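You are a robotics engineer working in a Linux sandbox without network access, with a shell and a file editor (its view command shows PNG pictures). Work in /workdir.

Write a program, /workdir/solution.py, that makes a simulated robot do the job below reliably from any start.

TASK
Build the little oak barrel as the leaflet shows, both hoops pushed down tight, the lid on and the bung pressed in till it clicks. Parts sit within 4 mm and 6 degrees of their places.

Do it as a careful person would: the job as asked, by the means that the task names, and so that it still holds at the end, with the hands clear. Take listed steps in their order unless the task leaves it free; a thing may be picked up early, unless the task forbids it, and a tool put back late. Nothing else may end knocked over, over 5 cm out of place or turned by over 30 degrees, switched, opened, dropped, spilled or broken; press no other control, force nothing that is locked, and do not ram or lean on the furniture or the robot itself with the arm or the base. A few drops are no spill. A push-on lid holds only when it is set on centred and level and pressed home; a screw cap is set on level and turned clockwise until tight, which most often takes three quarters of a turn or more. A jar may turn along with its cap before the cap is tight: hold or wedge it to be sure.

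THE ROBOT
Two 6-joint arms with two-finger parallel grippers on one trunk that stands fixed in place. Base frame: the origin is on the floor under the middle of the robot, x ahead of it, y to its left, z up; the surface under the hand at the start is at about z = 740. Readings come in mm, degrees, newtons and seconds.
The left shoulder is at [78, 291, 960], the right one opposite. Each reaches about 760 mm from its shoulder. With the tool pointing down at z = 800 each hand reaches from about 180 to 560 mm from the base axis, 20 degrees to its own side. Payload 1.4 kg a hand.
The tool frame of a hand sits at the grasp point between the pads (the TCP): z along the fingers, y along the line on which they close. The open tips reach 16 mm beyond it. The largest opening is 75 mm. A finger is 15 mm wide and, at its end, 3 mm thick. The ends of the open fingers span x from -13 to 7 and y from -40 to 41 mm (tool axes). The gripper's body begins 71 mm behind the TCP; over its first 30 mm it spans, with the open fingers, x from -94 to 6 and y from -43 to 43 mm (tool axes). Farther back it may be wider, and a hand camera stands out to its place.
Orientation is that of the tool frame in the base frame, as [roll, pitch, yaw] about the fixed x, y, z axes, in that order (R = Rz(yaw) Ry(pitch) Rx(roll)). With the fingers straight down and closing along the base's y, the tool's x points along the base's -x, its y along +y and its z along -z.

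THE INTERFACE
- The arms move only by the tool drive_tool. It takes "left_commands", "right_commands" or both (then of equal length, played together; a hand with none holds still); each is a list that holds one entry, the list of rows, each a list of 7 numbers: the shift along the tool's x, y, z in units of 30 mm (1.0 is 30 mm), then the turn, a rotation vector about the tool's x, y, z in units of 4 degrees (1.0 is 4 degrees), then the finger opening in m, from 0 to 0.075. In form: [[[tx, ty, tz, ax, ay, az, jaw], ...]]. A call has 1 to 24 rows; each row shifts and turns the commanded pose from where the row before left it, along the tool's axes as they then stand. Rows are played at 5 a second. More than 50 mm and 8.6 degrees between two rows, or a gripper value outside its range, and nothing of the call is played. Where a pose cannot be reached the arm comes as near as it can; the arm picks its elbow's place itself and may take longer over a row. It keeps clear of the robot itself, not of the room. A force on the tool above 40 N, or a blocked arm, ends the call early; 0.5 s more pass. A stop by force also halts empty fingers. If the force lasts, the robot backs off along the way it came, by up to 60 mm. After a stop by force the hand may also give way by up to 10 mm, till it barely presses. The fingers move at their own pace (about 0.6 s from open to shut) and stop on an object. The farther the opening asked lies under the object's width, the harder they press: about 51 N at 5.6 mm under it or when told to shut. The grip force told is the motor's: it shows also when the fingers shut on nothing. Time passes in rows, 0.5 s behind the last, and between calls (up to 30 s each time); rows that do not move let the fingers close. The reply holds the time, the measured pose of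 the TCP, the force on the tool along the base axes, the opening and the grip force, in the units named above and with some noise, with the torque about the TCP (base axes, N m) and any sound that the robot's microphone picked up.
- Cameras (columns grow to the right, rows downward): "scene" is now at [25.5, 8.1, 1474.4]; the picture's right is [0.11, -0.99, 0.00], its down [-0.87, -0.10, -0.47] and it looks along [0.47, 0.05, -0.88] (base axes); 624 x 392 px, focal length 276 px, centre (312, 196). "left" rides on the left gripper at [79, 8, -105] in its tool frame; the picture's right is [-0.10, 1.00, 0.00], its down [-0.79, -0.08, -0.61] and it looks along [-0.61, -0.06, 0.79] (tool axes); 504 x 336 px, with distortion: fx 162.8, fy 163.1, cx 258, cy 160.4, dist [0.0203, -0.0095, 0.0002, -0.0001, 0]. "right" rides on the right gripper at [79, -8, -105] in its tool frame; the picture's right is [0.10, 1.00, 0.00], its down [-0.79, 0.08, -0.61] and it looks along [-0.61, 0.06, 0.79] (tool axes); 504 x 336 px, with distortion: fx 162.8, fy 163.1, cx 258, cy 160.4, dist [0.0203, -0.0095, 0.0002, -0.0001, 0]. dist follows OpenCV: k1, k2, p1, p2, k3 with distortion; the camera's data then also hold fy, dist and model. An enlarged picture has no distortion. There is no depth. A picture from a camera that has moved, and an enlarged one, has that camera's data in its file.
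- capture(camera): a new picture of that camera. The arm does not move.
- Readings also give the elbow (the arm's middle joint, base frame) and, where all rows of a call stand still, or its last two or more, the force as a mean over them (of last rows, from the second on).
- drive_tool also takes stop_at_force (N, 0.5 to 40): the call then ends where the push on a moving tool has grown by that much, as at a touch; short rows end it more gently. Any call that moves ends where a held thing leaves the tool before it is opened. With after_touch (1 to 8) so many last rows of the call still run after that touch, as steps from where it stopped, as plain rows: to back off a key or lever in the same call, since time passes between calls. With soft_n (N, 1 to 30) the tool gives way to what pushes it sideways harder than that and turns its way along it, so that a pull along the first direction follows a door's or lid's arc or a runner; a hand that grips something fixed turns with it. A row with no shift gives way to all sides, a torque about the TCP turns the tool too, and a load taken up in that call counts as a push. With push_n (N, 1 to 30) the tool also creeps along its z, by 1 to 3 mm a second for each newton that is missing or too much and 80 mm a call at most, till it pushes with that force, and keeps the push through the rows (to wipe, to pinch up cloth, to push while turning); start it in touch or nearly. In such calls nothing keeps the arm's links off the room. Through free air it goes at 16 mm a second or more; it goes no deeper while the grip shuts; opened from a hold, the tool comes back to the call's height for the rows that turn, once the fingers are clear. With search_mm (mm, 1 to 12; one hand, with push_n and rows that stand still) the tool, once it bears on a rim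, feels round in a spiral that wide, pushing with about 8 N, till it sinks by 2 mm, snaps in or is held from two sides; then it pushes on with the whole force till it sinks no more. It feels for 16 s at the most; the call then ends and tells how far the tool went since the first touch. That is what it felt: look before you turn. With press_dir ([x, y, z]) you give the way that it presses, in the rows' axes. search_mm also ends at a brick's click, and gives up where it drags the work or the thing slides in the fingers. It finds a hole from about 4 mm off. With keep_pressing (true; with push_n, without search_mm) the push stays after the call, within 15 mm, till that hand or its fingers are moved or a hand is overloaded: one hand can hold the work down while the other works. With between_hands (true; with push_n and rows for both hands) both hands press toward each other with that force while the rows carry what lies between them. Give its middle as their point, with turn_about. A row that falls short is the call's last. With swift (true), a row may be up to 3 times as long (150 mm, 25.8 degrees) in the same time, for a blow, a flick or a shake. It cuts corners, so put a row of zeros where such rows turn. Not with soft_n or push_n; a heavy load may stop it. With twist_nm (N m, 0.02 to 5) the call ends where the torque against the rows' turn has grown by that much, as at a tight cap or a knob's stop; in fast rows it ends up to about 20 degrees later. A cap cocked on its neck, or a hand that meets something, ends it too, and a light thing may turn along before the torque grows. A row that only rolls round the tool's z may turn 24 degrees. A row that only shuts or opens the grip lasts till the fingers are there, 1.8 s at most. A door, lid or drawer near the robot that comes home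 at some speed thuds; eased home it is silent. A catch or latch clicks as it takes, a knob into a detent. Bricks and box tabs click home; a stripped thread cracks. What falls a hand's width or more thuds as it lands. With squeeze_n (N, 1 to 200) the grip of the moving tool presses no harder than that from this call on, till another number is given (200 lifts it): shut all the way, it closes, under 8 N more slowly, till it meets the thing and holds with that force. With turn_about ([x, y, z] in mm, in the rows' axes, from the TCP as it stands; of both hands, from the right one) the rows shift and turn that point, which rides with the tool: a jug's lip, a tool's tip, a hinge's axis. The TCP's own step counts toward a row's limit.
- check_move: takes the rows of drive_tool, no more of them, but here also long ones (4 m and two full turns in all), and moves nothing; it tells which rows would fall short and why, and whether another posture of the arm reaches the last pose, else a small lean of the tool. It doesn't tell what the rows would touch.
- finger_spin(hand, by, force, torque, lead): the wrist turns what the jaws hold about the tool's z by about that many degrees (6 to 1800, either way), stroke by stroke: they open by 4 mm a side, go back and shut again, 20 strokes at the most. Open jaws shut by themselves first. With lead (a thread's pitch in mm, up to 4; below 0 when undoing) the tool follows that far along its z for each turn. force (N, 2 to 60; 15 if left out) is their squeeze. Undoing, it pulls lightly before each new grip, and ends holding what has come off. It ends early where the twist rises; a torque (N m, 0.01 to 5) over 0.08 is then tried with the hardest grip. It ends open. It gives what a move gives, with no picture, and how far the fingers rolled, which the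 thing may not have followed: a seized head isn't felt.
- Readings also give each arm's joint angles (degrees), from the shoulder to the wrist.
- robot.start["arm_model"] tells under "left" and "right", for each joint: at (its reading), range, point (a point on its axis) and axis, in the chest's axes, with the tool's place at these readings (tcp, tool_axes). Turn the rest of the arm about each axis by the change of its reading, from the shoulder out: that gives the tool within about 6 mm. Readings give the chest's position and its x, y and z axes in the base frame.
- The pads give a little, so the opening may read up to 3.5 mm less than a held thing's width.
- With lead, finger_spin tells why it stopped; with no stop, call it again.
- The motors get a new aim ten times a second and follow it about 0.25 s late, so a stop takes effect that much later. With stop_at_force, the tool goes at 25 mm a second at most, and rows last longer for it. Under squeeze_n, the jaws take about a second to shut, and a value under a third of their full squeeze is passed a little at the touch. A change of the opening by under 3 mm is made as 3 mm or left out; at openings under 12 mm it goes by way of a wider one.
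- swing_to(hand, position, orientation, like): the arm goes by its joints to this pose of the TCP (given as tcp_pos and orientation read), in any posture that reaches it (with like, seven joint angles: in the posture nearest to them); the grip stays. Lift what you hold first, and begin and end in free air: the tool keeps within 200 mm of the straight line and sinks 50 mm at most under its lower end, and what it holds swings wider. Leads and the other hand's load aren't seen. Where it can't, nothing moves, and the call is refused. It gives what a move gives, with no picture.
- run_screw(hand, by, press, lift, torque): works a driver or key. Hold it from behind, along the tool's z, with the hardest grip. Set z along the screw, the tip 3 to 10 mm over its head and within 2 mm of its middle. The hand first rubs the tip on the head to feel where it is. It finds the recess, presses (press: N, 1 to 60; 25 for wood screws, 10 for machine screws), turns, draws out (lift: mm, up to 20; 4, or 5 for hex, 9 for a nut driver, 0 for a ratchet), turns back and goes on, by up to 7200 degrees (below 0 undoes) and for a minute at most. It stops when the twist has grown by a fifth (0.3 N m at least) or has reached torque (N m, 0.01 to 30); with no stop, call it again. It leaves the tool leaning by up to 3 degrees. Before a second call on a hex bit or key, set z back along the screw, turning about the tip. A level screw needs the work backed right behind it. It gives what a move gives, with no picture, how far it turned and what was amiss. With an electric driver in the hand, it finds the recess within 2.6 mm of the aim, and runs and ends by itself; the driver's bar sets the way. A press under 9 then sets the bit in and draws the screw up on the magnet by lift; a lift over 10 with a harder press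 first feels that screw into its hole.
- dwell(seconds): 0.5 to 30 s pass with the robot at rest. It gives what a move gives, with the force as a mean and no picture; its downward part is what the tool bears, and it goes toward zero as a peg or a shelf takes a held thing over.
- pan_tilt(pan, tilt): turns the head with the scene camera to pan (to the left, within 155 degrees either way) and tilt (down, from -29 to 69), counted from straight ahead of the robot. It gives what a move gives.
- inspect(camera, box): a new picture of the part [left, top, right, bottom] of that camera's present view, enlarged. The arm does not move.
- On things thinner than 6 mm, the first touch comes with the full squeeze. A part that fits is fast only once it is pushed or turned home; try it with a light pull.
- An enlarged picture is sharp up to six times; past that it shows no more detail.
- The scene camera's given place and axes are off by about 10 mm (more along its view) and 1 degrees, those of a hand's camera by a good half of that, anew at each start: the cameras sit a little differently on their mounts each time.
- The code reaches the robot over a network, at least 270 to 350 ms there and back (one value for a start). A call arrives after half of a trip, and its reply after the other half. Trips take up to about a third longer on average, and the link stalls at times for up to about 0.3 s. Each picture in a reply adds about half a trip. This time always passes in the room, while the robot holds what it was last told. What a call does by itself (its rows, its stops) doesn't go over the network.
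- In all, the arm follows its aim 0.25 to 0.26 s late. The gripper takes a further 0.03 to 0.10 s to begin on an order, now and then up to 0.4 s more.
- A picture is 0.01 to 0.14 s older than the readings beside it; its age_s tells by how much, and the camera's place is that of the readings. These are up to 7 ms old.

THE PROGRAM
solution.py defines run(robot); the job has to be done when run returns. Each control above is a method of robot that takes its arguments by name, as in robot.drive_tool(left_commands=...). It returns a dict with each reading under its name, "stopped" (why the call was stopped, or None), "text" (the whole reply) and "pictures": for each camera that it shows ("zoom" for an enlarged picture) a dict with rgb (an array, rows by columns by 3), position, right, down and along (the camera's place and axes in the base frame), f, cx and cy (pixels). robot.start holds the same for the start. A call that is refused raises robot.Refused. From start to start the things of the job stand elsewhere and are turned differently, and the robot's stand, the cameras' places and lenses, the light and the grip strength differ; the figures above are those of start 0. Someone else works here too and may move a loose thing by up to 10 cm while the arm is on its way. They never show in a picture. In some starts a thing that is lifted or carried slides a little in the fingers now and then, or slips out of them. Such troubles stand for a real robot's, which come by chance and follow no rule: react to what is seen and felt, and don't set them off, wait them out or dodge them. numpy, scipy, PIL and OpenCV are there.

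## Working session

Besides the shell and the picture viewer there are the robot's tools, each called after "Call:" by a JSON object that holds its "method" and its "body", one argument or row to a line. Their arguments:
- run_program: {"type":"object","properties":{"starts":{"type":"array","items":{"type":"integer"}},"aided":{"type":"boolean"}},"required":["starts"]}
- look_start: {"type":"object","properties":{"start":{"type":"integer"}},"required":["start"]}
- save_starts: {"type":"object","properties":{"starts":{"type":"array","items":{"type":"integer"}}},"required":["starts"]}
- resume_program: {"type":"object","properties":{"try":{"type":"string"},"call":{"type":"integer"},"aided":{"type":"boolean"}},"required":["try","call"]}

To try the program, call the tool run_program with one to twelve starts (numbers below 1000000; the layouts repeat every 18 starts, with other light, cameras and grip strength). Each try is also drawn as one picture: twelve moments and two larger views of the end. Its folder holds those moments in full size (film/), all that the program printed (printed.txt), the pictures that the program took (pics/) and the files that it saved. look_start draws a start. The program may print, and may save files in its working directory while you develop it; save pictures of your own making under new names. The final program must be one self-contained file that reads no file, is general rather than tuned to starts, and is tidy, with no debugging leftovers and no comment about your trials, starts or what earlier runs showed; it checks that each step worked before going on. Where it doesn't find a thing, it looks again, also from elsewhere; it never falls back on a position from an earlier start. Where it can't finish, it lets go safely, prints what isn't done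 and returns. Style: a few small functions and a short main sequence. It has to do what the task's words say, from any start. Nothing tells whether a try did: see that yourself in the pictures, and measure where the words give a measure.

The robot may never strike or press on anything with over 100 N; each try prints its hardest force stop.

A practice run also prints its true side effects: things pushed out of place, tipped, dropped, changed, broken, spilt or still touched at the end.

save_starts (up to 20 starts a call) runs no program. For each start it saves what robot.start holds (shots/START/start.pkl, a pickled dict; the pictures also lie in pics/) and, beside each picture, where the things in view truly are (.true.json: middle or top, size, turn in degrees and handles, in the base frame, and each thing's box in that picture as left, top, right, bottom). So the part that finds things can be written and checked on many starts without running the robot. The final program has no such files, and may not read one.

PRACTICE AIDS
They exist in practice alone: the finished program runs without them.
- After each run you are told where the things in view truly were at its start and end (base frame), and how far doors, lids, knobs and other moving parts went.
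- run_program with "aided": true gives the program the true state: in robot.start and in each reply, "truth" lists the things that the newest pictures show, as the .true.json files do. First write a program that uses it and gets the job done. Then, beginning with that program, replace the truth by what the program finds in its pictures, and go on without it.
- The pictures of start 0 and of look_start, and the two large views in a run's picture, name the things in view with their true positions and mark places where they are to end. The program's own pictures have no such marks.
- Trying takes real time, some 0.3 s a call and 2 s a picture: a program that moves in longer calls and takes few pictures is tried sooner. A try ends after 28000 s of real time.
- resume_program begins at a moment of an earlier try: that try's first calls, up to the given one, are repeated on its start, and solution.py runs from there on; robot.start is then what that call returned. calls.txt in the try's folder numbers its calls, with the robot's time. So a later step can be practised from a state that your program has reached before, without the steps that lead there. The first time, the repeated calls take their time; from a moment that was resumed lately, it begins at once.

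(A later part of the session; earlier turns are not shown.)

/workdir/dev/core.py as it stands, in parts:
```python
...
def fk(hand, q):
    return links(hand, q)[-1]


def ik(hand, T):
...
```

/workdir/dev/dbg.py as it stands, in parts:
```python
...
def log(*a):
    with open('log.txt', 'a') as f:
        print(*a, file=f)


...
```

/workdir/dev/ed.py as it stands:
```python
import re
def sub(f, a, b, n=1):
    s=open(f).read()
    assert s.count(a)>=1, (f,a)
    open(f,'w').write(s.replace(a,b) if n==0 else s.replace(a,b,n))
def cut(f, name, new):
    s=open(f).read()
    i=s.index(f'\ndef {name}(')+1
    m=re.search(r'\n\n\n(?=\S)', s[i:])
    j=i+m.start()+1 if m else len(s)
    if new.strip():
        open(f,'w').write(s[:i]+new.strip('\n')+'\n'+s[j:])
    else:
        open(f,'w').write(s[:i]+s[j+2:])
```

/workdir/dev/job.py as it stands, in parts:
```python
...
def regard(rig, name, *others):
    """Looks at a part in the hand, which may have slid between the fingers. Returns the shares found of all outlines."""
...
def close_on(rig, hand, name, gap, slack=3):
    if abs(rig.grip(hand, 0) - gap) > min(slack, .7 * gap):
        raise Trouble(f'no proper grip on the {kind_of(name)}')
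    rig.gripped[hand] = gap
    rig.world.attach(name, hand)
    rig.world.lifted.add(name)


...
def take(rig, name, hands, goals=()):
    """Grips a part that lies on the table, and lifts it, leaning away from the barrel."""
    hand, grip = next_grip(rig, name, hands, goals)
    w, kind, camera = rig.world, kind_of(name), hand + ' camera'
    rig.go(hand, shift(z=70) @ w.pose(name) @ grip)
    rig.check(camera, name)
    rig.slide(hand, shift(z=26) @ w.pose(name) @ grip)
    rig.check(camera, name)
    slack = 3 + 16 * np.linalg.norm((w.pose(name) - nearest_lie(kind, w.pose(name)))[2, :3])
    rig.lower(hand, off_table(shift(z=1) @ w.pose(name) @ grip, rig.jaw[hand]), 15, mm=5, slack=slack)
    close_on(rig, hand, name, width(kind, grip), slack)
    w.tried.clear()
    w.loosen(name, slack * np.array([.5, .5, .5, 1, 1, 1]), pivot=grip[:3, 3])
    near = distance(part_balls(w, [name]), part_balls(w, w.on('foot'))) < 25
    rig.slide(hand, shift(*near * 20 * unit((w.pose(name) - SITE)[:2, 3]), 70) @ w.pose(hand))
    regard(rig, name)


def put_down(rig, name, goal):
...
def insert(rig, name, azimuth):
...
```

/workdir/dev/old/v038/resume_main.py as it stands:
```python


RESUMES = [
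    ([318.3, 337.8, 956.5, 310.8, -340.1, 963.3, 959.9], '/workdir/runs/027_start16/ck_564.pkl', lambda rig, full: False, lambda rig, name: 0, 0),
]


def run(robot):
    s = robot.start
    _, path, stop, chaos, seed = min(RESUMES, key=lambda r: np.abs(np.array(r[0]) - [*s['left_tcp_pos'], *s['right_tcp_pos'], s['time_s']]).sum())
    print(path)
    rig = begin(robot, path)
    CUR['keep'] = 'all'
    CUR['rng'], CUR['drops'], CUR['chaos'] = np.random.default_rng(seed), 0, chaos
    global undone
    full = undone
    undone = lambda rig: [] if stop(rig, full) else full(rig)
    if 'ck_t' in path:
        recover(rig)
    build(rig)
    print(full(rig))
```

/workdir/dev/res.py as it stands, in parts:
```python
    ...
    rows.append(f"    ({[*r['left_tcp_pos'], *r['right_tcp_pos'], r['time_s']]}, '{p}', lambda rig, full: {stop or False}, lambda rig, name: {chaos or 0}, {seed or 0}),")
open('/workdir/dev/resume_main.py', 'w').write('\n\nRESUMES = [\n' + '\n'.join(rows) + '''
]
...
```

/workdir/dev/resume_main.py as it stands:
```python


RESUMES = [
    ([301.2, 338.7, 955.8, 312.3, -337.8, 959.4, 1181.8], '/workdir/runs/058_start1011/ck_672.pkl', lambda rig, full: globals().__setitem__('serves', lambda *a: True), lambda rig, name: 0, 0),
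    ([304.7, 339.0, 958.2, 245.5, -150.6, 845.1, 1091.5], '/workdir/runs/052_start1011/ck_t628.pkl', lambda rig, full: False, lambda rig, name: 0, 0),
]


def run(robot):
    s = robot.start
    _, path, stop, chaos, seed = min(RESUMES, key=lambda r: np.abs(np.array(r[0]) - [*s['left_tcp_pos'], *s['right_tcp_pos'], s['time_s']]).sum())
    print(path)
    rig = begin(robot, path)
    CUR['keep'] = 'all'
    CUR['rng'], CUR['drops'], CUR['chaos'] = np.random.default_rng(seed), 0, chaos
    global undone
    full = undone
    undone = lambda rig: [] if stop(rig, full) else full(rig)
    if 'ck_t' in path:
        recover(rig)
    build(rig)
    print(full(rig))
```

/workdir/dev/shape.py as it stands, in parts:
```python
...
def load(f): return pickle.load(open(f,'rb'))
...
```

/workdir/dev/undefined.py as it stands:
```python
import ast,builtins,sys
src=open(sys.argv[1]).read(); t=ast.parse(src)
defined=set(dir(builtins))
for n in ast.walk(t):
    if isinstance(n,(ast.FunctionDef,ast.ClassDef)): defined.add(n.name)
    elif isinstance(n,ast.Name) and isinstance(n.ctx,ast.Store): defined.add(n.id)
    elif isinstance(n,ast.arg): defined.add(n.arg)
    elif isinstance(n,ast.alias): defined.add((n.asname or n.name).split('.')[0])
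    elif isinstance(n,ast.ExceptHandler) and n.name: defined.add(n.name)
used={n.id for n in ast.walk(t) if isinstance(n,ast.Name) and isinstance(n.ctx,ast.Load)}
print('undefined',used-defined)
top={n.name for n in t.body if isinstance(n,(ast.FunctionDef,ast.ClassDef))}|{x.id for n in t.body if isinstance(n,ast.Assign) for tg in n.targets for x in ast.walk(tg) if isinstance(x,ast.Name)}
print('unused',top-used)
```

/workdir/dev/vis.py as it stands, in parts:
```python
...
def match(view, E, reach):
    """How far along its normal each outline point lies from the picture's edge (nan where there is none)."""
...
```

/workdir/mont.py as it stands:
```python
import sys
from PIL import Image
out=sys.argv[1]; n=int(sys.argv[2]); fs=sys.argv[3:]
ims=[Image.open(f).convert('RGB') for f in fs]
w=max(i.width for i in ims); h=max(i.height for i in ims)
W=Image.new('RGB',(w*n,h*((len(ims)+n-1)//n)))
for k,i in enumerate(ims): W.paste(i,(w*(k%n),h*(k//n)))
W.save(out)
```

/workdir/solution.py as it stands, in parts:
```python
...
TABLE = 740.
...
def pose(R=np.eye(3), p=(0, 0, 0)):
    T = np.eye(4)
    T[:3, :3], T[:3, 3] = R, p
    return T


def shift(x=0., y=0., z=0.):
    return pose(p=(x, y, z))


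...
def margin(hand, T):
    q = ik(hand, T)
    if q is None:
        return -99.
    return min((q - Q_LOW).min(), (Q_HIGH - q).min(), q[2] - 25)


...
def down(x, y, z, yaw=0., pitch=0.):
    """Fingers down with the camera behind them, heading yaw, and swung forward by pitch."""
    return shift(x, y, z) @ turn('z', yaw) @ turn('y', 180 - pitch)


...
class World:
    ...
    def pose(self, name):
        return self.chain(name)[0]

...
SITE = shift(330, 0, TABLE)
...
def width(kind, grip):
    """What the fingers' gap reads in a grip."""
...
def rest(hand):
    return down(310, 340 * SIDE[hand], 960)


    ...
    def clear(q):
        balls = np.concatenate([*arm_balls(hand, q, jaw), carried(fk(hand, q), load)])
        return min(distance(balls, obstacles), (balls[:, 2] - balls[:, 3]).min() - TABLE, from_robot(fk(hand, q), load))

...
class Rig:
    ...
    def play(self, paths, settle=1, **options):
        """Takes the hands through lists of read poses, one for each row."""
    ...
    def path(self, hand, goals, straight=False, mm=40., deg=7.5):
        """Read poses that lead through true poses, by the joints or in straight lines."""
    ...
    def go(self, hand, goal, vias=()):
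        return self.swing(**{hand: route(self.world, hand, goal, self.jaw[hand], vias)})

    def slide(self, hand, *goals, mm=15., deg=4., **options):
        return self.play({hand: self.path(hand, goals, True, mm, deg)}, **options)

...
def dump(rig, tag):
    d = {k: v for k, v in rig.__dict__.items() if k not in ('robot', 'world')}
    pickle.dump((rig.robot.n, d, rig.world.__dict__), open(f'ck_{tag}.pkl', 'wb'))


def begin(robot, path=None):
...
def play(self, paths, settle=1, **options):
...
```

View /workdir/runs/052_start1006/film.png

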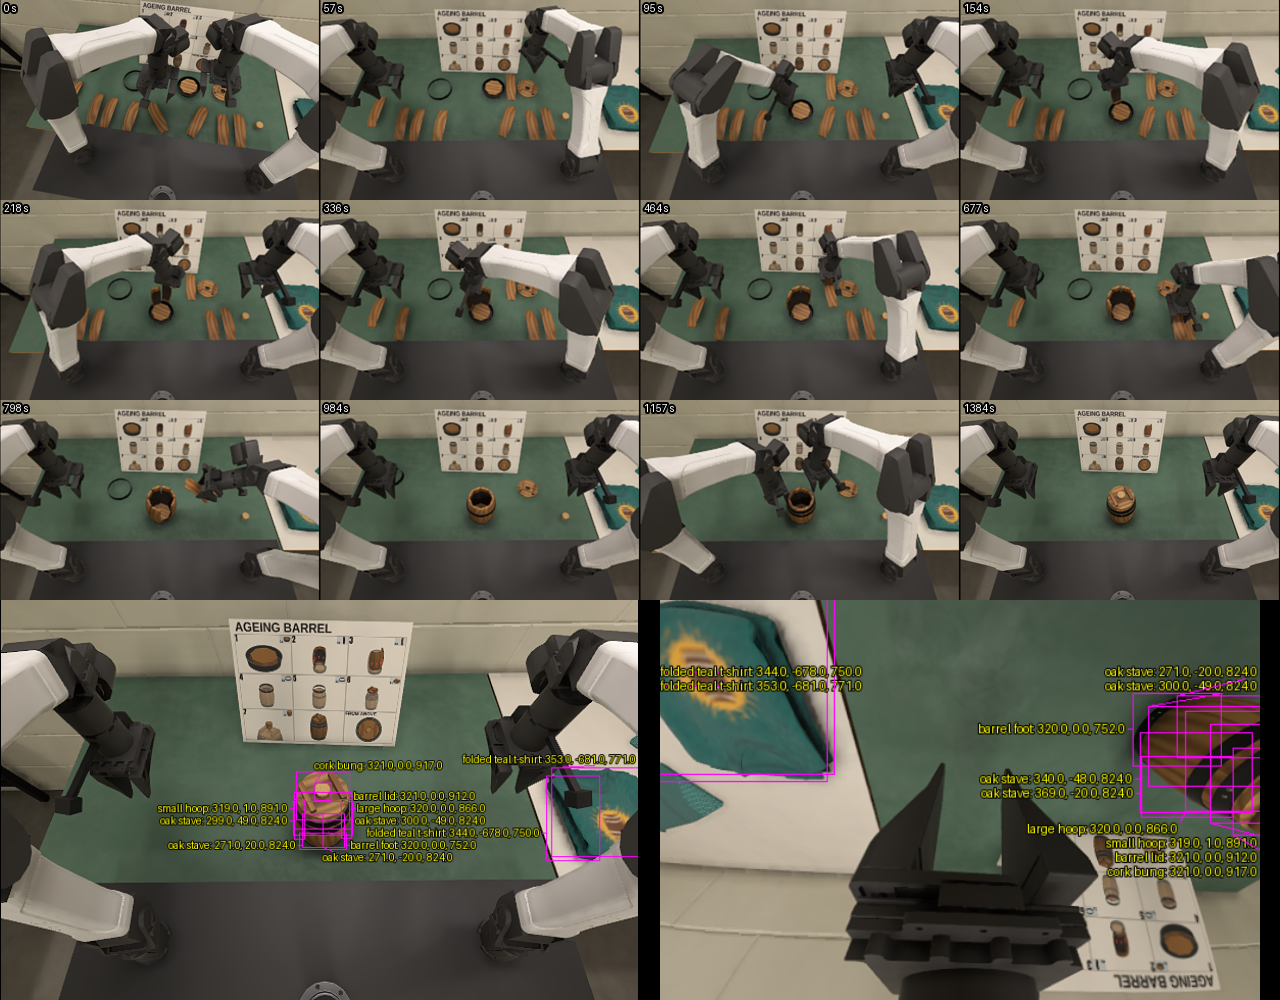

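```bash
cd /workdir/runs; cat > /tmp/h.py <<'E'
import glob,re,numpy as np
for f in sorted(glob.glob('034_*/log.txt')+glob.glob('044_*/log.txt')+glob.glob('048_*/log.txt')+glob.glob('052_*/log.txt')):
    out=[]
    for h in ('large hoop','small hoop'):
        s=[]
        for l in open(f):
            m=re.match(r'< (leave \w+|press_rim) '+h+r'.*?(True|False)? ?\[(.*)\]',l)
            if m:
                v=np.array(m[3].split(),float)
                s.append(f"{v[2]:.0f}/{np.hypot(v[3],v[4]):.1f}"+('' if m[2]!='False' else '!'))
        out.append(' '.join(s))
    if out[0]: print(f[:13], out[0].ljust(45),'|', out[1])
E
python3 /tmp/h.py
```

```text
034_start18/l 117/1.2 117/1.1 118/1.7                       | 142/0.5 142/1.0 143/1.6! 142/1.4
034_start19/l 118/0.5 117/0.9 117/1.3                       | 142/3.3 148/8.2! 147/6.7 146/5.0 145/3.8 144/3.0
034_start20/l 117/0.7 117/1.1 118/1.2                       | 141/0.7 140/2.3 142/0.8
034_start21/l 117/1.1 117/1.4 118/1.7                       | 141/0.9 143/1.4 143/2.0
034_start22/l 118/0.8 118/1.5 118/1.2                       | 140/0.7 142/1.1! 143/1.9 143/1.6! 143/2.0
034_start23/l 118/0.6 117/1.4 118/1.6! 117/1.2              | 141/0.6 142/0.9 143/2.0
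034_start24/l 118/0.6 118/0.9! 118/1.5! 118/1.6! 118/1.7 117/1.6 | 140/0.2 142/0.6 143/1.6
034_start25/l 116/0.3 117/1.3 118/1.4! 117/1.3              | 141/1.5 143/2.4 143/1.8
034_start26/l 118/0.9 118/1.3 118/1.5! 118/1.3              | 143/1.5 143/1.0! 143/2.0 143/1.5
034_start27/l 117/0.5 117/1.2 117/1.4                       | 141/0.5 144/1.7! 144/1.9 142/1.6
034_start28/l 120/4.9 120/2.3 119/1.7                       | 142/3.5 147/8.1 146/6.5 146/4.6 145/3.1 144/2.5
034_start29/l 118/1.4 117/1.9 117/1.4! 117/1.4! 117/1.0     | 141/1.5 141/0.6! 143/1.3 142/1.0
044_start30/l 116/0.6 117/1.2! 118/1.3 118/1.5              | 140/1.1 140/0.5! 143/1.6 142/2.0
044_start31/l 116/1.1 117/1.3 118/1.3! 117/1.0              | 142/0.7 141/0.8 142/1.3! 142/0.9
044_start32/l 118/0.5 118/1.5 117/1.6                       | 141/0.5 141/0.7 143/1.9! 142/1.9
044_start34/l 117/0.4 117/1.0! 118/1.4 117/1.4! 117/1.5     | 143/5.2 144/2.8! 143/2.4 142/1.3
044_start35/l 118/0.6 118/1.4 118/1.6                       | 142/0.9 141/0.7 143/1.5
044_start36/l 116/0.4 116/1.4 118/1.9                       | 142/0.5 143/1.5 143/2.0
044_start38/l 120/2.9 118/1.1 117/1.3                       | 143/1.7 140/1.9 142/0.2
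044_start39/l 117/0.5 117/1.1 118/1.4                       | 141/0.6 143/1.2 143/1.9
044_start40/l 117/1.0 117/1.1 118/1.5! 118/1.7! 118/1.6     | 140/0.8 141/0.1! 143/2.0 143/1.8! 144/2.4
044_start41/l 117/0.7 117/1.3 118/1.4                       | 140/0.6 142/0.8! 144/2.2 142/0.9! 143/2.0
048_start42/l 117/0.4 117/1.0 118/1.2                       | 140/0.7 142/1.0 143/1.7
048_start44/l 118/1.0 117/1.8 118/1.7! 118/1.2! 118/1.6     | 140/0.3 140/1.7! 143/1.3 143/1.6
048_start45/l 118/0.6 117/1.7 118/1.6                       | 141/0.4 141/0.7! 143/2.1 142/1.7! 144/2.2
048_start46/l 117/0.2 118/1.4! 118/1.4 118/1.5              | 141/0.6 142/1.8! 144/2.1 143/2.4
048_start47/l 117/0.5 117/1.5 118/1.6                       | 143/6.4 142/4.5! 143/3.3! 144/3.0 142/2.9 142/2.9
048_start48/l 119/0.8 118/1.6 118/1.3                       | 140/0.7 141/0.7! 143/1.6 143/1.9
048_start49/l 116/0.5 118/1.3 118/1.4                       | 141/0.6 141/0.9! 142/1.2 141/0.3! 143/1.6
048_start51/l 118/0.4 117/0.9 118/1.2! 117/1.1              | 141/0.1 142/0.9 144/1.7
048_start52/l 118/0.6 117/1.1 118/1.3! 117/1.1! 117/1.4     | 143/5.9 144/4.6! 144/4.1! 144/3.7! 144/3.1 143/2.3
048_start55/l 117/0.7 117/0.9 117/1.0                       | 142/0.3 143/1.3! 143/1.6 143/1.3! 143/1.6
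052_start1000 116/0.4 117/1.4! 118/1.4 118/1.3              | 140/0.6 141/0.1! 143/1.9 142/1.9
052_start1001 118/0.9 118/1.6 118/1.8                       | 143/5.5 144/4.7! 143/4.6! 144/4.0! 144/3.0 144/2.9
052_start1004 117/0.8 117/1.1! 118/1.9 117/1.3! 118/1.6! 117/1.4! | 142/0.9 141/1.2 143/2.2
052_start1006 118/0.6 117/0.9 117/1.0! 117/0.9! 118/1.2     | 145/7.5 144/6.7! 144/6.3! 144/5.3! 144/4.5! 144/4.1! 144/3.8 145/3.5! 145/3.3 145/3.5 145/3.8
052_start1007 118/0.5 117/1.3 117/1.4                       | 142/0.6 142/0.6 143/1.8
052_start1010 118/0.9 118/1.7 118/1.1                       | 140/0.1 141/2.1! 143/2.2 144/2.2! 143/2.4
052_start1011 117/1.0 118/1.4 118/1.8                       | 141/0.1 143/1.6! 144/2.4 144/2.2! 144/2.9 144/2.4
052_start1013 118/1.2 118/1.4 118/1.6! 118/1.6              | 143/1.1 142/1.3! 145/3.1 144/2.0! 144/2.9 143/1.7
```

```bash
cd /workdir/dev; cat > /tmp/e.py <<'E'
import sys; sys.path.insert(0,'/workdir/dev')
from ed import *
sub('job.py','''    close_on(rig, hand, name, width(kind, grip), slack)
    w.tried.clear()
''','''    close_on(rig, hand, name, width(kind, grip), slack)
''')
sub('job.py','''(w.pose(name) - SITE)[:2, 3]), 70) @ w.pose(hand))
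    regard(rig, name)
''','''(w.pose(name) - SITE)[:2, 3]), 70) @ w.pose(hand))
    regard(rig, name)
    w.tried.clear()
''')
E
python3 /tmp/e.py; ls ../runs/052_start1006/ck*; ./res.py "052_start1006;776"; cat >> ../solution.py <<'E'


_push = push
def push(rig, hand, goal):
    global push
    push = _push
    return False, 0
E
```

```text
../runs/052_start1006/ck_017.pkl
../runs/052_start1006/ck_041.pkl
../runs/052_start1006/ck_058.pkl
../runs/052_start1006/ck_093.pkl
../runs/052_start1006/ck_128.pkl
../runs/052_start1006/ck_142.pkl
../runs/052_start1006/ck_164.pkl
../runs/052_start1006/ck_198.pkl
../runs/052_start1006/ck_218.pkl
../runs/052_start1006/ck_238.pkl
../runs/052_start1006/ck_258.pkl
../runs/052_start1006/ck_310.pkl
../runs/052_start1006/ck_333.pkl
../runs/052_start1006/ck_367.pkl
../runs/052_start1006/ck_390.pkl
../runs/052_start1006/ck_424.pkl
../runs/052_start1006/ck_458.pkl
../runs/052_start1006/ck_492.pkl
../runs/052_start1006/ck_515.pkl
../runs/052_start1006/ck_537.pkl
../runs/052_start1006/ck_575.pkl
../runs/052_start1006/ck_598.pkl
../runs/052_start1006/ck_619.pkl
../runs/052_start1006/ck_676.pkl
../runs/052_start1006/ck_723.pkl
../runs/052_start1006/ck_746.pkl
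../runs/052_start1006/ck_767.pkl
../runs/052_start1006/ck_776.pkl
../runs/052_start1006/ck_t029.pkl
../runs/052_start1006/ck_t132.pkl
../runs/052_start1006/ck_t152.pkl
../runs/052_start1006/ck_t206.pkl
../runs/052_start1006/ck_t226.pkl
../runs/052_start1006/ck_t246.pkl
../runs/052_start1006/ck_t321.pkl
../runs/052_start1006/ck_t378.pkl
../runs/052_start1006/ck_t503.pkl
../runs/052_start1006/ck_t586.pkl
../runs/052_start1006/ck_t666.pkl
../runs/052_start1006/ck_t734.pkl
undefined set()
unused {'run', 'calibrate'}
built
```

Call:
{"method": "resume_program", "body": {
  "try": "052_start1006",
  "call": 776
}}

```text
start 1006: the program ran to its end; ended at 1587 s after 149 calls; force stops 0; side effects: none; picture: runs/062_start1006/film.png
truly, at the start (base frame, mm): barrel foot middle [456.0, -64.0, 752.0], turned -99.0 degrees; oak stave middle [275.0, 69.0, 751.0], turned -118.0 degrees; oak stave middle [281.0, -121.0, 751.0], turned -174.0 degrees; oak stave middle [252.0, -234.0, 751.0], turned -172.0 degrees; oak stave middle [263.0, -309.0, 751.0], turned 155.0 degrees; oak stave middle [257.0, 191.0, 751.0], turned -159.0 degrees; oak stave middle [266.0, 302.0, 751.0], turned -151.0 degrees; oak stave middle [275.0, 373.0, 751.0], turned 122.0 degrees; oak stave middle [335.0, 510.0, 751.0], turned 160.0 degrees; large hoop middle [460.0, 216.0, 748.0], turned 161.0 degrees; small hoop middle [541.0, 484.0, 748.0], turned 24.0 degrees; barrel lid middle [454.0, -238.0, 755.0], turned 68.0 degrees; cork bung middle [296.0, -391.0, 755.0], turned -96.0 degrees; barrel leaflet middle [664.0, 4.0, 873.0], turned -93.0 degrees
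truly, at the end (base frame, mm): barrel foot middle [321.0, 0.0, 752.0], turned -112.0 degrees; oak stave middle [342.0, -49.0, 824.0], turned -67.0 degrees; oak stave middle [370.0, -21.0, 824.0], turned -22.0 degrees; oak stave middle [301.0, -49.0, 824.0], turned -112.0 degrees; oak stave middle [273.0, -21.0, 824.0], turned -157.0 degrees; oak stave middle [370.0, 20.0, 824.0], turned 23.0 degrees; oak stave middle [342.0, 48.0, 824.0], turned 68.0 degrees; oak stave middle [301.0, 48.0, 824.0], turned 112.0 degrees; oak stave middle [273.0, 20.0, 824.0], turned 158.0 degrees; large hoop middle [321.0, -1.0, 866.0], turned -175.0 degrees; small hoop middle [321.0, 0.0, 890.0], turned -73.0 degrees; barrel lid middle [321.0, -2.0, 912.0], turned 113.0 degrees; cork bung middle [323.0, -2.0, 918.0], turned 103.0 degrees; folded teal t-shirt middle [353.0, -681.0, 771.0], turned -89.0 degrees; folded teal t-shirt middle [344.0, -678.0, 750.0], turned -91.0 degrees
/workdir/runs/052_start1006/ck_776.pkl
Trying again: the bung has not clicked
Trying again: the bung has not clicked
Trying again: the bung has not clicked
Trying again: the bung has not clicked
Trying again: the bung has not clicked
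Trying again: the bung has not clicked
Trying again: the bung has not clicked
['bung']
```

```bash
cd /workdir/runs; cut -c1-200 062_start1006/log.txt | head -70; grep -h "heard" 0[345]*/log.txt | sed 's/.*\] //' | sort | uniq -c | sort -rn | head -20
```

```text
== bung [776] t=1317.3
> place_bung bung
> take bung
< next_grip bung right [ 0.   3.3 34.1] z [-0.  -0.3 -1. ] tried 1
  [779] right camera: bung 84
  [781] right camera: bung 93, right 72
    [782] right [ 299.2 -391.8  774. ] short [-1.6  0.6 -0.6] F [-1.9, 0.3, 1.3] gap 53.4
    [783] right [ 300.2 -392.1  774. ] short  F [-0.5, 0.7, 6.1] gap 29.0
  [785] right camera: bung 80
  [787] right camera: bung 79
    slid [-0.2 -0.  -0.4 -0.1 -1.5 -0.2]
  [790] right camera: bung 61, large 60, small 52, lid 94
  [791] scene: s4 61, s6 30, large 35, small 18, lid 23
  [793] right camera: bung 59, large 48, small 53, lid 94
  [795] right camera: bung 54, large 50, small 56, lid 90
    [796] right [325.9  -5.3 943.6] short [ 0.1 -0.1  4.2] F [0.7, 0.0, 4.5] gap 29.0
    [797] right [325.9  -5.5 940.3] short [ 0.1 -0.2  0.9] F [-1.0, 0.2, 8.6] gap 29.0
    [799] right [325.6  -5.6 940.5] short  F [0.9, 0.7, 0.6] gap 41.9
  [801] right camera: lid 89
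  [803] scene: foot 29, s2 42, s7 46, s4 73, s6 26, large 25, small 23, lid 63
< leave right bung [0.  0.  4.6 0.  0.  0. ]
== bung [803] t=1363.1
> press_bung bung
  [805] right camera: large 43, small 33, lid 97
    [807] right [337.9   9.6 945.6] short [15.9 13.3 11.9] F [2.1, 1.3, 6.5] gap 8.0
  [810] right camera: lid 75
  [812] scene: foot 39, s2 70, s7 37, s4 73, s6 85, large 86, small 50, lid 59
< leave right bung [0.  0.  4.6 0.  0.  0. ]
TROUBLE [812] the bung has not clicked 
> survey
< follow_barrel 0.70 [324.6  -1.5 739.2   0.2  -0.2   8.4]
  [821] scene: 
  [821] scene: 
  [821] scene: foot 54
== bung [822] t=1397.8
> press_bung bung
  [824] left camera: large 40, small 40, lid 64
    [826] left [317.3   0.1 945.9] short [-1.5  4.6 12.1] F [-5.2, 1.5, 25.6] gap 8.3
  [829] left camera: lid 44
  [831] scene: foot 42, s2 48, s7 65, s4 41, s6 83, large 47, small 31, lid 61
< leave left bung [0.  0.  4.6 0.  0.  0. ]
TROUBLE [831] the bung has not clicked 
> survey
< follow_barrel 0.73 [325.1  -1.2 739.4   0.5  -0.    6.9]
  [840] scene: 
  [840] scene: 
  [840] scene: foot 51
== bung [841] t=1432.0
> press_bung bung
  [843] left camera: large 38, small 68, lid 49
    [845] left [321.5  -4.3 946.4] short [ 0.1  0.8 12.9] F [-5.7, 1.2, 31.3] gap 8.3
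  [848] left camera: lid 44
  [850] scene: foot 45, s2 46, s7 84, s4 84, s6 84, large 60, small 42, lid 64
< leave left bung [0.  0.  4.6 0.  0.  0. ]
TROUBLE [850] the bung has not clicked 
> survey
< follow_barrel 0.74 [325.4  -1.1 739.1   0.5   0.2   7.9]
  [859] scene: 
  [859] scene: 
  [859] scene: foot 50
== bung [860] t=1466.5
> press_bung bung
  [862] right camera: large 53, small 34, lid 58
    [864] right [341.8   6.3 942.8] short [19.  11.3  9.1] F [2.3, 0.4, 6.3] gap 8.0
  [867] right camera: lid 49
  [869] scene: foot 46, s2 61, s7 78, s4 68, s6 82, large 18, small 15, lid 58
< leave right bung [0.  0.  4.6 0.  0.  0. ]
TROUBLE [869] the bung has not clicked 
> survey
< follow_barrel 0.71 [324.8  -1.  738.9   0.6   0.    7.3]
     48 heard: snap
      2 heard: thud / stopped in row 11 (left hand): the held thing left the tool
      2 heard: thud
      1 heard: thud, thud / stopped in row 7 (left hand): the held thing left the tool
      1 heard: thud / stopped in row 5 (right hand): the held thing left the tool
      1 heard: thud / stopped in row 15 (left hand): the held thing left the tool
      1 heard: thud / stopped in row 14 (right hand): the held thing left the tool
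```

```bash
cd /workdir/runs/062_start1006; grep -n "heard\|short \[" log.txt | cut -c1-200; python3 /workdir/mont.py /tmp/m.png 3 o795.jpg o801.jpg o803.jpg o805.jpg o810.jpg o812.jpg o824.jpg o829.jpg o831.jpg
```

```text
7:    [782] right [ 299.2 -391.8  774. ] short [-1.6  0.6 -0.6] F [-1.9, 0.3, 1.3] gap 53.4
16:    [796] right [325.9  -5.3 943.6] short [ 0.1 -0.1  4.2] F [0.7, 0.0, 4.5] gap 29.0
17:    [797] right [325.9  -5.5 940.3] short [ 0.1 -0.2  0.9] F [-1.0, 0.2, 8.6] gap 29.0
25:    [807] right [337.9   9.6 945.6] short [15.9 13.3 11.9] F [2.1, 1.3, 6.5] gap 8.0
38:    [826] left [317.3   0.1 945.9] short [-1.5  4.6 12.1] F [-5.2, 1.5, 25.6] gap 8.3
51:    [845] left [321.5  -4.3 946.4] short [ 0.1  0.8 12.9] F [-5.7, 1.2, 31.3] gap 8.3
64:    [864] right [341.8   6.3 942.8] short [19.  11.3  9.1] F [2.3, 0.4, 6.3] gap 8.0
77:    [883] left [318.3  -2.  945.7] short [-1.2  3.2 12.1] F [-5.7, 2.4, 26.0] gap 8.3
91:    [902] left [322.7  -5.2 954.4] short [ 1.1 -0.1 20.7] F [-3.6, 1.5, 14.6] gap 8.2
104:    [920] right [332.7  -2.2 948.2] short [10.   3.  14.1] F [-1.6, -2.3, 21.8] gap 8.2
```

View /tmp/m.png

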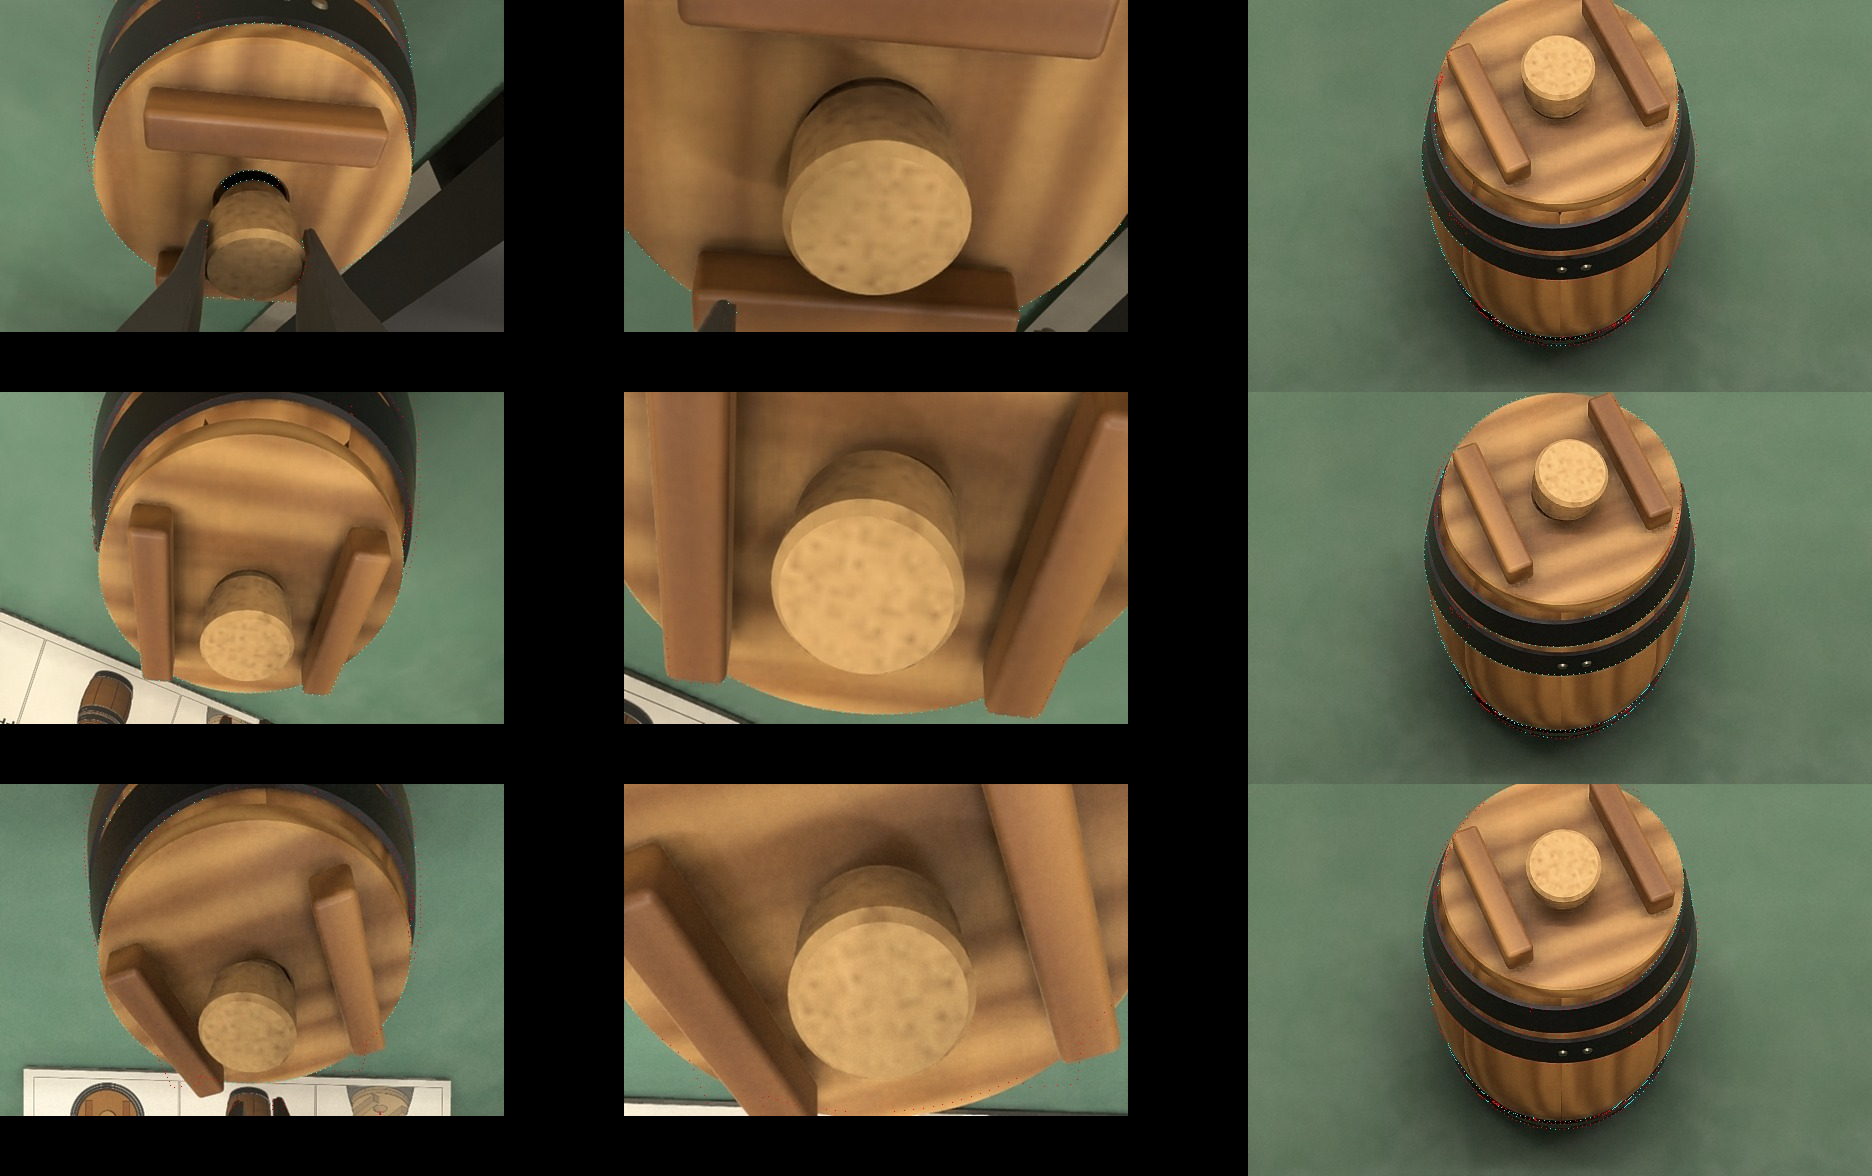

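```bash
cd /workdir/runs; for f in 034_*/log.txt 044_*/log.txt 048_*/log.txt 052_*/log.txt; do grep -A4 "^> press_lid" $f | grep "short \[" | sed "s|^|${f:0:13}|"; done | cut -c1-150
```

```text
034_start18/l    [445] right [327.8  -0.8 940.6] short [ 1.6 -0.2 11.5] F [-5.0, -4.1, 23.4] gap 62.4
034_start19/l    [468] right [326.9  -2.  941.6] short [ 0.8  3.3 12. ] F [-2.0, -5.6, 23.5] gap 62.3
034_start20/l    [419] right [326.6  -1.3 941.3] short [ 1.1  1.1 12.1] F [-4.9, -2.7, 23.1] gap 62.3
034_start21/l    [433] right [326.5  -2.9 939. ] short [ 1.3 -0.7 10. ] F [-4.9, -2.5, 23.9] gap 62.3
034_start22/l    [438] right [327.2  -1.4 941.5] short [ 0.2  2.4 12.3] F [-4.1, -5.9, 24.4] gap 62.2
034_start23/l    [444] right [328.9  -0.7 941.2] short [ 1.1  3.2 11.7] F [-3.9, -4.6, 22.6] gap 62.3
034_start24/l    [488] right [324.4  -2.9 939.6] short [ 2.6 -0.1 10.7] F [-4.4, -4.0, 23.9] gap 62.3
034_start25/l    [445] right [324.7  -1.9 941.7] short [ 3.7  0.5 12. ] F [-4.3, -3.5, 23.5] gap 62.4
034_start26/l    [460] right [326.3  -3.  941.9] short [-0.6  2.1 12.7] F [-4.0, -5.6, 22.6] gap 62.3
034_start27/l    [483] right [325.5  -5.4 940.9] short [-1.3  2.4 12.2] F [-2.6, -5.5, 22.7] gap 62.3
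034_start28/l    [503] right [324.4  -1.4 940.9] short [ 2.   1.8 12. ] F [-3.7, -3.9, 23.0] gap 62.1
034_start29/l    [464] right [326.   -3.5 941.5] short [ 1.9 -0.1 12.5] F [-5.4, -4.1, 23.1] gap 62.3
044_start30/l    [467] right [328.2  -1.2 940.3] short [ 1.7  0.7 11.8] F [-5.3, -3.0, 23.6] gap 62.2
044_start31/l    [453] right [323.8  -5.5 939.8] short [-1.4  1.3 11.3] F [-1.9, -6.9, 24.2] gap 62.0
044_start32/l    [467] right [327.3  -1.5 940. ] short [ 1.8  4.2 10.8] F [-1.8, -5.2, 23.9] gap 62.3
044_start34/l    [462] right [327.1  -1.9 939.9] short [ 3.5  1.6 10.4] F [-4.7, -3.8, 23.5] gap 62.2
044_start35/l    [497] right [323.4  -2.6 940.7] short [ 1.7 -1.  11.7] F [-4.5, -2.7, 23.5] gap 62.3
044_start36/l    [475] right [325.7  -2.6 941.5] short [ 1.1 -0.6 11.8] F [-4.4, -4.8, 24.5] gap 62.6
044_start38/l    [475] right [328.4  -0.8 942.1] short [ 2.2  0.3 12.5] F [-4.9, -3.6, 23.6] gap 62.3
044_start39/l    [449] right [328.4  -2.2 940. ] short [ 3.4 -0.  10.7] F [-4.4, -2.3, 23.5] gap 62.1
044_start40/l    [486] right [326.5  -3.5 940.8] short [ 0.2  2.1 11.6] F [-3.9, -5.7, 25.1] gap 62.2
044_start41/l    [453] right [326.2  -3.  942.6] short [-0.6  1.  13.2] F [-2.4, -5.4, 23.0] gap 62.2
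048_start42/l    [462] right [342.1 -10.4 941.6] short [ 3.4  0.7 12.6] F [-4.8, -4.0, 23.0] gap 62.1
048_start44/l    [462] right [325.1  -6.  940.2] short [-0.5  1.1 10.9] F [-3.0, -6.1, 24.2] gap 62.2
048_start45/l    [487] right [328.5  -1.8 940.1] short [ 1.1  2.2 10.9] F [-2.5, -5.8, 23.4] gap 62.4
048_start46/l    [505] right [328.   -1.3 942.6] short [ 4.2  1.5 13.8] F [-5.5, -1.6, 23.4] gap 62.2
048_start47/l    [538] right [325.5  -4.2 939.3] short [ 1.7 -0.2 10.5] F [-6.0, -3.6, 23.8] gap 62.1
048_start48/l    [443] right [326.4  -3.3 941.1] short [ 2.   0.7 12.3] F [-5.3, -2.6, 24.0] gap 62.3
048_start49/l    [452] right [327.1  -2.5 941. ] short [-0.4  1.8 11.8] F [-3.3, -5.0, 22.8] gap 62.4
048_start51/l    [443] right [326.   -2.9 941.7] short [ 1.  -0.  12.1] F [-4.7, -3.0, 22.7] gap 62.2
048_start52/l    [560] right [324.   -4.1 942.7] short [ 1.5 -1.3 12.9] F [-3.9, -3.9, 22.5] gap 62.2
048_start55/l    [452] right [326.1  -0.5 941.1] short [ 0.7  2.5 11.5] F [-2.9, -5.1, 22.5] gap 62.3
052_start1001    [644] left [325.6  -1.8 941.3] short [ 2.  -2.2 11.9] F [-4.1, 2.9, 24.4] gap 62.1
052_start1004    [614] right [326.1  -2.6 941.3] short [-0.4  1.6 11.3] F [-5.0, -4.7, 22.0] gap 62.3
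052_start1006    [771] right [322.7  -3.7 941.6] short [ 3.   0.3 12. ] F [-4.5, -3.3, 22.7] gap 62.2
052_start1007    [525] right [325.2  -3.6 938.9] short [ 2.4 -1.4  9.4] F [-5.7, -1.4, 25.3] gap 62.3
052_start1010    [625] right [324.8  -0.8 940.9] short [ 2.2  0.8 12. ] F [-4.5, -3.2, 23.1] gap 62.4
052_start1011    [594] right [326.5  -0.6 940.4] short [ 3.1  1.4 11.1] F [-4.4, -3.9, 23.9] gap 62.1
052_start1013    [516] right [327.   -2.2 940.3] short [-0.3  1.9 11.1] F [-1.7, -6.1, 23.9] gap 62.4
```

```bash
cd /workdir/dev; ./res.py "052_start1006;776" >/dev/null; cat >> ../solution.py <<'E'


def run(robot):
    rig = begin(robot, '/workdir/runs/052_start1006/ck_776.pkl')
    w, data = rig.world, []
    for hand, spot in (('right', (400, -250)), ('left', (380, 250))):
        for yaw, pitch in ((0, 0), (60, 0), (0, 20), (70, 20), (-70, 20)):
            rig.jaw[hand] = 8
            T = down(*spot, TABLE + 16, yaw, pitch)
            if margin(hand, T) < 5:
                continue
            rig.go(hand, shift(z=40) @ T)
            rig.slide(hand, shift(z=5) @ T)
            for d in ((0, 0), (5, 0), (0, 5)):
                base = dict(rig.reply)
                path = rig.path(hand, [shift(*d, -15) @ T], True, 1.5)
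                r = rig.play({hand: path}, settle=3, stop_at_force=35)
                data.append((hand, path[-1], rig.read[hand], r[hand + '_force'], r[hand + '_ft_torque'], base[hand + '_force'], base[hand + '_ft_torque'], r['stopped']))
                rig.slide(hand, shift(z=5) @ T, mm=5)
            rig.slide(hand, shift(z=50) @ T)
        rig.go(hand, rest(hand))
    pickle.dump(data, open('push.pkl', 'wb'))
E
```

```text
(no output)
```

Call:
{"method": "resume_program", "body": {
  "try": "052_start1006",
  "call": 776
}}

```text
start 1006: the program ran to its end; ended at 1542 s after 92 calls; force stops 9, the hardest at 45 N; side effects: none; picture: runs/063_start1006/film.png
truly, at the start (base frame, mm): barrel foot middle [456.0, -64.0, 752.0], turned -99.0 degrees; oak stave middle [275.0, 69.0, 751.0], turned -118.0 degrees; oak stave middle [281.0, -121.0, 751.0], turned -174.0 degrees; oak stave middle [252.0, -234.0, 751.0], turned -172.0 degrees; oak stave middle [263.0, -309.0, 751.0], turned 155.0 degrees; oak stave middle [257.0, 191.0, 751.0], turned -159.0 degrees; oak stave middle [266.0, 302.0, 751.0], turned -151.0 degrees; oak stave middle [275.0, 373.0, 751.0], turned 122.0 degrees; oak stave middle [335.0, 510.0, 751.0], turned 160.0 degrees; large hoop middle [460.0, 216.0, 748.0], turned 161.0 degrees; small hoop middle [541.0, 484.0, 748.0], turned 24.0 degrees; barrel lid middle [454.0, -238.0, 755.0], turned 68.0 degrees; cork bung middle [296.0, -391.0, 755.0], turned -96.0 degrees; barrel leaflet middle [664.0, 4.0, 873.0], turned -93.0 degrees
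truly, at the end (base frame, mm): barrel foot middle [320.0, 0.0, 752.0], turned -112.0 degrees; oak stave middle [340.0, -49.0, 824.0], turned -67.0 degrees; oak stave middle [369.0, -20.0, 824.0], turned -22.0 degrees; oak stave middle [300.0, -49.0, 824.0], turned -112.0 degrees; oak stave middle [271.0, -21.0, 824.0], turned -157.0 degrees; oak stave middle [368.0, 21.0, 824.0], turned 23.0 degrees; oak stave middle [339.0, 49.0, 824.0], turned 68.0 degrees; oak stave middle [299.0, 49.0, 824.0], turned 113.0 degrees; oak stave middle [271.0, 20.0, 824.0], turned 158.0 degrees; large hoop middle [320.0, 0.0, 866.0], turned -174.0 degrees; small hoop middle [319.0, 1.0, 891.0], turned -72.0 degrees; barrel lid middle [321.0, 0.0, 912.0], turned 114.0 degrees; cork bung middle [296.0, -391.0, 755.0], turned -96.0 degrees; folded teal t-shirt middle [353.0, -681.0, 771.0], turned -89.0 degrees; folded teal t-shirt middle [344.0, -678.0, 750.0], turned -91.0 degrees
```

```bash
cd /workdir/dev; cat > /tmp/k.py <<'E'
import sys; sys.path.insert(0,'/workdir/dev')
from lib import *
D=pickle.load(open('/workdir/runs/063_start1006/push.pkl','rb'))
def jac(hand,q):
    T=fk(hand,q); J=np.zeros((6,6))
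    for i in range(6):
        B=fk(hand,q+np.eye(6)[i]*.01)
        J[:3,i]=(B-T)[:3,3]/1000/np.radians(.01); J[3:,i]=Rot.from_matrix(B[:3,:3]@T[:3,:3].T).as_rotvec()/np.radians(.01)
    return J
X=[];Y=[]
for hand,C,R,F,M,F0,M0,st in D:
    qc,qr=ik(hand,C),ik(hand,R)
    tau=jac(hand,qr).T@np.r_[F,M]
    print(hand, (R-C)[:3,3], F, M, 'dq',qr-qc,'tau',tau, bool(st))
    if not st: X.append(np.radians(qr-qc)); Y.append(tau)
X,Y=np.array(X),np.array(Y)
print((X*Y).sum(0)/(X*X).sum(0))
E
python3 /tmp/k.py
```

```text
right [-3.71  0.95 11.46] [1.2, -1.9, 29.5] [0.15, -0.08, -0.04] dq [ 0.34 -1.38 -0.65  3.18  0.2   0.12] tau [-0.73 -9.53 -4.67  0.97 -0.01 -0.03] False
right [-9.38 -1.44  8.58] [-1.0, -0.5, 33.3] [0.0, -0.29, 0.06] dq [-0.13 -0.66 -0.71  4.08 -0.2   0.06] tau [ -0.05 -10.45  -4.39   1.64  -0.17  -0.07] False
right [-5.12 -4.15  8.3 ] [-0.7, -3.3, 38.9] [0.16, 0.07, -0.06] dq [-0.27 -1.08 -0.19  2.66  0.49 -0.39] tau [ -1.1  -11.82  -4.89   2.07   0.1   -0.08] False
right [-3.35 -2.02 10.23] [-0.9, 2.4, 29.1] [0.29, 0.02, 0.04] dq [ 0.28 -1.19 -0.65  3.07  1.01  0.37] tau [ 0.88 -9.07 -4.27  0.91  0.19  0.05] False
right [-7.65 -2.38  8.96] [-2.5, 2.4, 33.2] [0.14, -0.19, 0.07] dq [ 0.04 -1.11 -0.34  3.49  0.25  0.12] tau [  1.   -10.21  -4.32   1.35   0.39   0.11] False
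right [-0.41 -6.07 14.7 ] [1.0, 2.4, 15.7] [0.18, 0.04, 0.02] dq [ 0.14 -1.7  -0.91  3.55  2.29  0.12] tau [ 0.76 -5.28 -3.06  0.08  0.02 -0.02] True
right [ 0.38 -0.02 16.34] [-2.3, -0.6, 18.7] [-0.03, 0.1, -0.03] dq [ 0.03 -3.29 -0.18  3.15  0.15  0.21] tau [-0.1  -5.35 -2.6  -0.19  0.08  0.  ] True
right [-4.62 -0.19 16.37] [0.1, 0.4, 10.7] [0.06, 0.08, 0.05] dq [ 0.13 -3.35 -0.35  4.69  0.11  0.19] tau [ 0.18 -3.36 -2.12 -0.41 -0.14 -0.  ] True
right [-2.58 -4.58 16.31] [-4.7, -0.9, 15.7] [0.07, 0.11, -0.02] dq [-0.28 -3.24 -0.57  4.67  0.68 -0.59] tau [-0.05 -3.87 -0.89  0.6  -0.01  0.  ] True
right [ 0.03  0.41 16.08] [-0.5, -2.9, 16.4] [-0.07, 0.07, 0.11] dq [-0.24 -2.71 -0.75  3.72 -0.64 -0.19] tau [-0.83 -4.96 -2.66 -0.1   0.21 -0.11] True
right [-4.17  0.14 16.51] [1.6, -0.6, 10.4] [-0.09, -0.02, 0.01] dq [-0.03 -2.92 -0.56  4.35 -0.16  0.92] tau [-0.28 -3.62 -2.62 -0.58  0.04 -0.1 ] True
right [-2.33 -4.36 16.15] [-3.3, -0.4, 14.5] [-0.11, -0.04, -0.01] dq [-0.25 -2.74 -0.99  4.87  0.86 -0.11] tau [ 0.05 -3.92 -1.29  0.5  -0.1   0.11] True
right [-1.09 -0.88 15.77] [-1.7, 0.3, 15.0] [0.01, -0.04, 0.02] dq [ 0.12 -2.44 -0.89  3.94  0.44 -0.22] tau [ 0.21 -4.43 -2.02  0.27  0.11 -0.07] True
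right [-5.79 -0.94 16.59] [0.1, 0.5, 7.4] [0.0, -0.07, -0.02] dq [ 0.2  -2.64 -0.75  4.88  0.28 -0.52] tau [ 0.14 -2.44 -1.46 -0.13  0.04  0.05] True
right [-4.05 -5.43 15.84] [-2.4, 0.9, 14.9] [0.03, -0.05, -0.03] dq [ 0.03 -2.31 -1.02  4.92  1.52 -0.52] tau [ 0.4  -4.26 -1.72  0.47  0.01 -0.05] True
left [-4.18  0.31 11.19] [3.0, -0.4, 31.1] [0.19, 0.16, -0.01] dq [-0.01 -1.57 -0.43  3.16 -0.11  0.1 ] tau [-0.03 -9.56 -5.3   0.71  0.04 -0.03] False
left [-5.15 -0.07 15.11] [2.4, -0.5, 17.3] [0.08, -0.1, -0.01] dq [-0.17 -1.97 -0.76  4.3  -0.6   0.04] tau [ 0.04 -5.73 -3.5   0.05 -0.02  0.  ] True
left [-4.95 -2.99 10.01] [0.9, -2.0, 34.0] [0.15, -0.02, -0.08] dq [ 0.04 -1.2  -0.66  3.31 -1.1   0.34] tau [  0.65 -10.17  -5.03   1.13  -0.39  -0.01] False
left [-5.01 -0.21 10.67] [-0.5, 4.5, 29.8] [0.24, 0.05, 0.05] dq [-0.29 -1.69 -0.29  3.23 -0.73 -0.18] tau [-1.42 -8.48 -4.03  0.74 -0.1  -0.07] False
left [-5.39 -0.68 15.09] [1.9, 2.6, 16.8] [0.1, -0.08, -0.02] dq [-0.25 -2.41 -0.38  4.07 -0.82 -0.24] tau [-0.9  -5.42 -3.39 -0.21 -0.06 -0.  ] True
left [-5.27 -4.31  9.9 ] [1.8, 2.7, 30.7] [0.32, 0.11, 0.0] dq [ 0.01 -1.48 -0.23  2.97 -1.51  0.12] tau [-0.93 -9.17 -5.1   0.25 -0.4   0.01] False
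left [-0.34 -0.25 16.62] [-4.3, 0.8, 17.3] [-0.02, 0.17, 0.02] dq [ 0.17 -3.46 -0.71  4.42  0.07 -0.55] tau [-0.04 -4.1  -1.25  0.39  0.06 -0.03] True
left [-5.    0.56 17.05] [0.2, 0.2, 10.3] [0.0, 0.03, -0.01] dq [ 0.18 -3.95 -0.08  4.8   0.13 -0.31] tau [-0.06 -3.07 -2.03 -0.47  0.09 -0.02] True
left [-3.3  -3.17 16.76] [-3.5, 0.5, 16.7] [0.05, 0.13, -0.02] dq [ 0.31 -3.56 -0.88  5.46 -0.52  0.59] tau [ 0.05 -4.06 -1.49  0.25  0.05 -0.06] True
left [-1.38  1.02 16.3 ] [-2.4, 0.2, 15.7] [-0.04, 0.02, 0.0] dq [ 0.32 -2.73 -0.91  4.41  0.83  0.06] tau [ 0.06 -4.18 -1.7   0.42  0.26 -0.08] True
left [-6.05  0.83 16.92] [0.3, -0.8, 7.5] [-0.03, -0.01, -0.05] dq [ 0.35 -3.   -0.65  5.18  0.47 -0.18] tau [ 0.29 -2.35 -1.52 -0.19  0.02 -0.01] True
left [-3.75 -3.39 16.41] [-2.7, -0.5, 15.1] [-0.07, -0.01, 0.0] dq [ 0.49 -2.87 -0.93  4.88 -0.47 -0.01] tau [ 0.29 -3.98 -1.55  0.44  0.04 -0.08] True
left [ 0.38 -0.64 16.6 ] [-3.8, -0.1, 15.5] [0.06, 0.05, -0.04] dq [-0.   -3.05 -0.85  4.08 -0.19  0.12] tau [ 0.27 -3.75 -1.08  0.61 -0.24  0.12] True
left [-4.09 -0.32 17.53] [0.3, 0.1, 8.3] [0.05, -0.04, 0.07] dq [-0.05 -3.46 -0.46  4.74 -0.35  0.17] tau [-0.12 -2.54 -1.65 -0.28 -0.01  0.03] True
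left [-2.98 -4.36 16.65] [-3.4, 1.4, 17.4] [-0.02, -0.01, 0.0] dq [ 0.34 -3.04 -0.91  4.68 -0.8   1.14] tau [-0.26 -4.36 -1.53  0.51 -0.1   0.12] True
[119.31 417.49 490.58  19.13  15.49   7.31]
```

```bash
cd /workdir/dev; ./res.py "052_start1006;776" >/dev/null; cat >> ../solution.py <<'E'


def push(rig, hand, goal):
    for depth in (-5, -3, -1, 1, 3, 5, 7, 9, 12, 15):
        r = rig.slide(hand, shift(z=-depth) @ goal, mm=1.5, stop_at_force=28, settle=3)
        print(depth, r.get('heard'), r[hand + '_force'], (rig.world.pose(hand) - goal)[:3, 3].round(1))
        if r.get('heard'):
            break
    rig.slide(hand, shift(z=3) @ goal, mm=5)
    return True, 0
E
```

```text
(no output)
```

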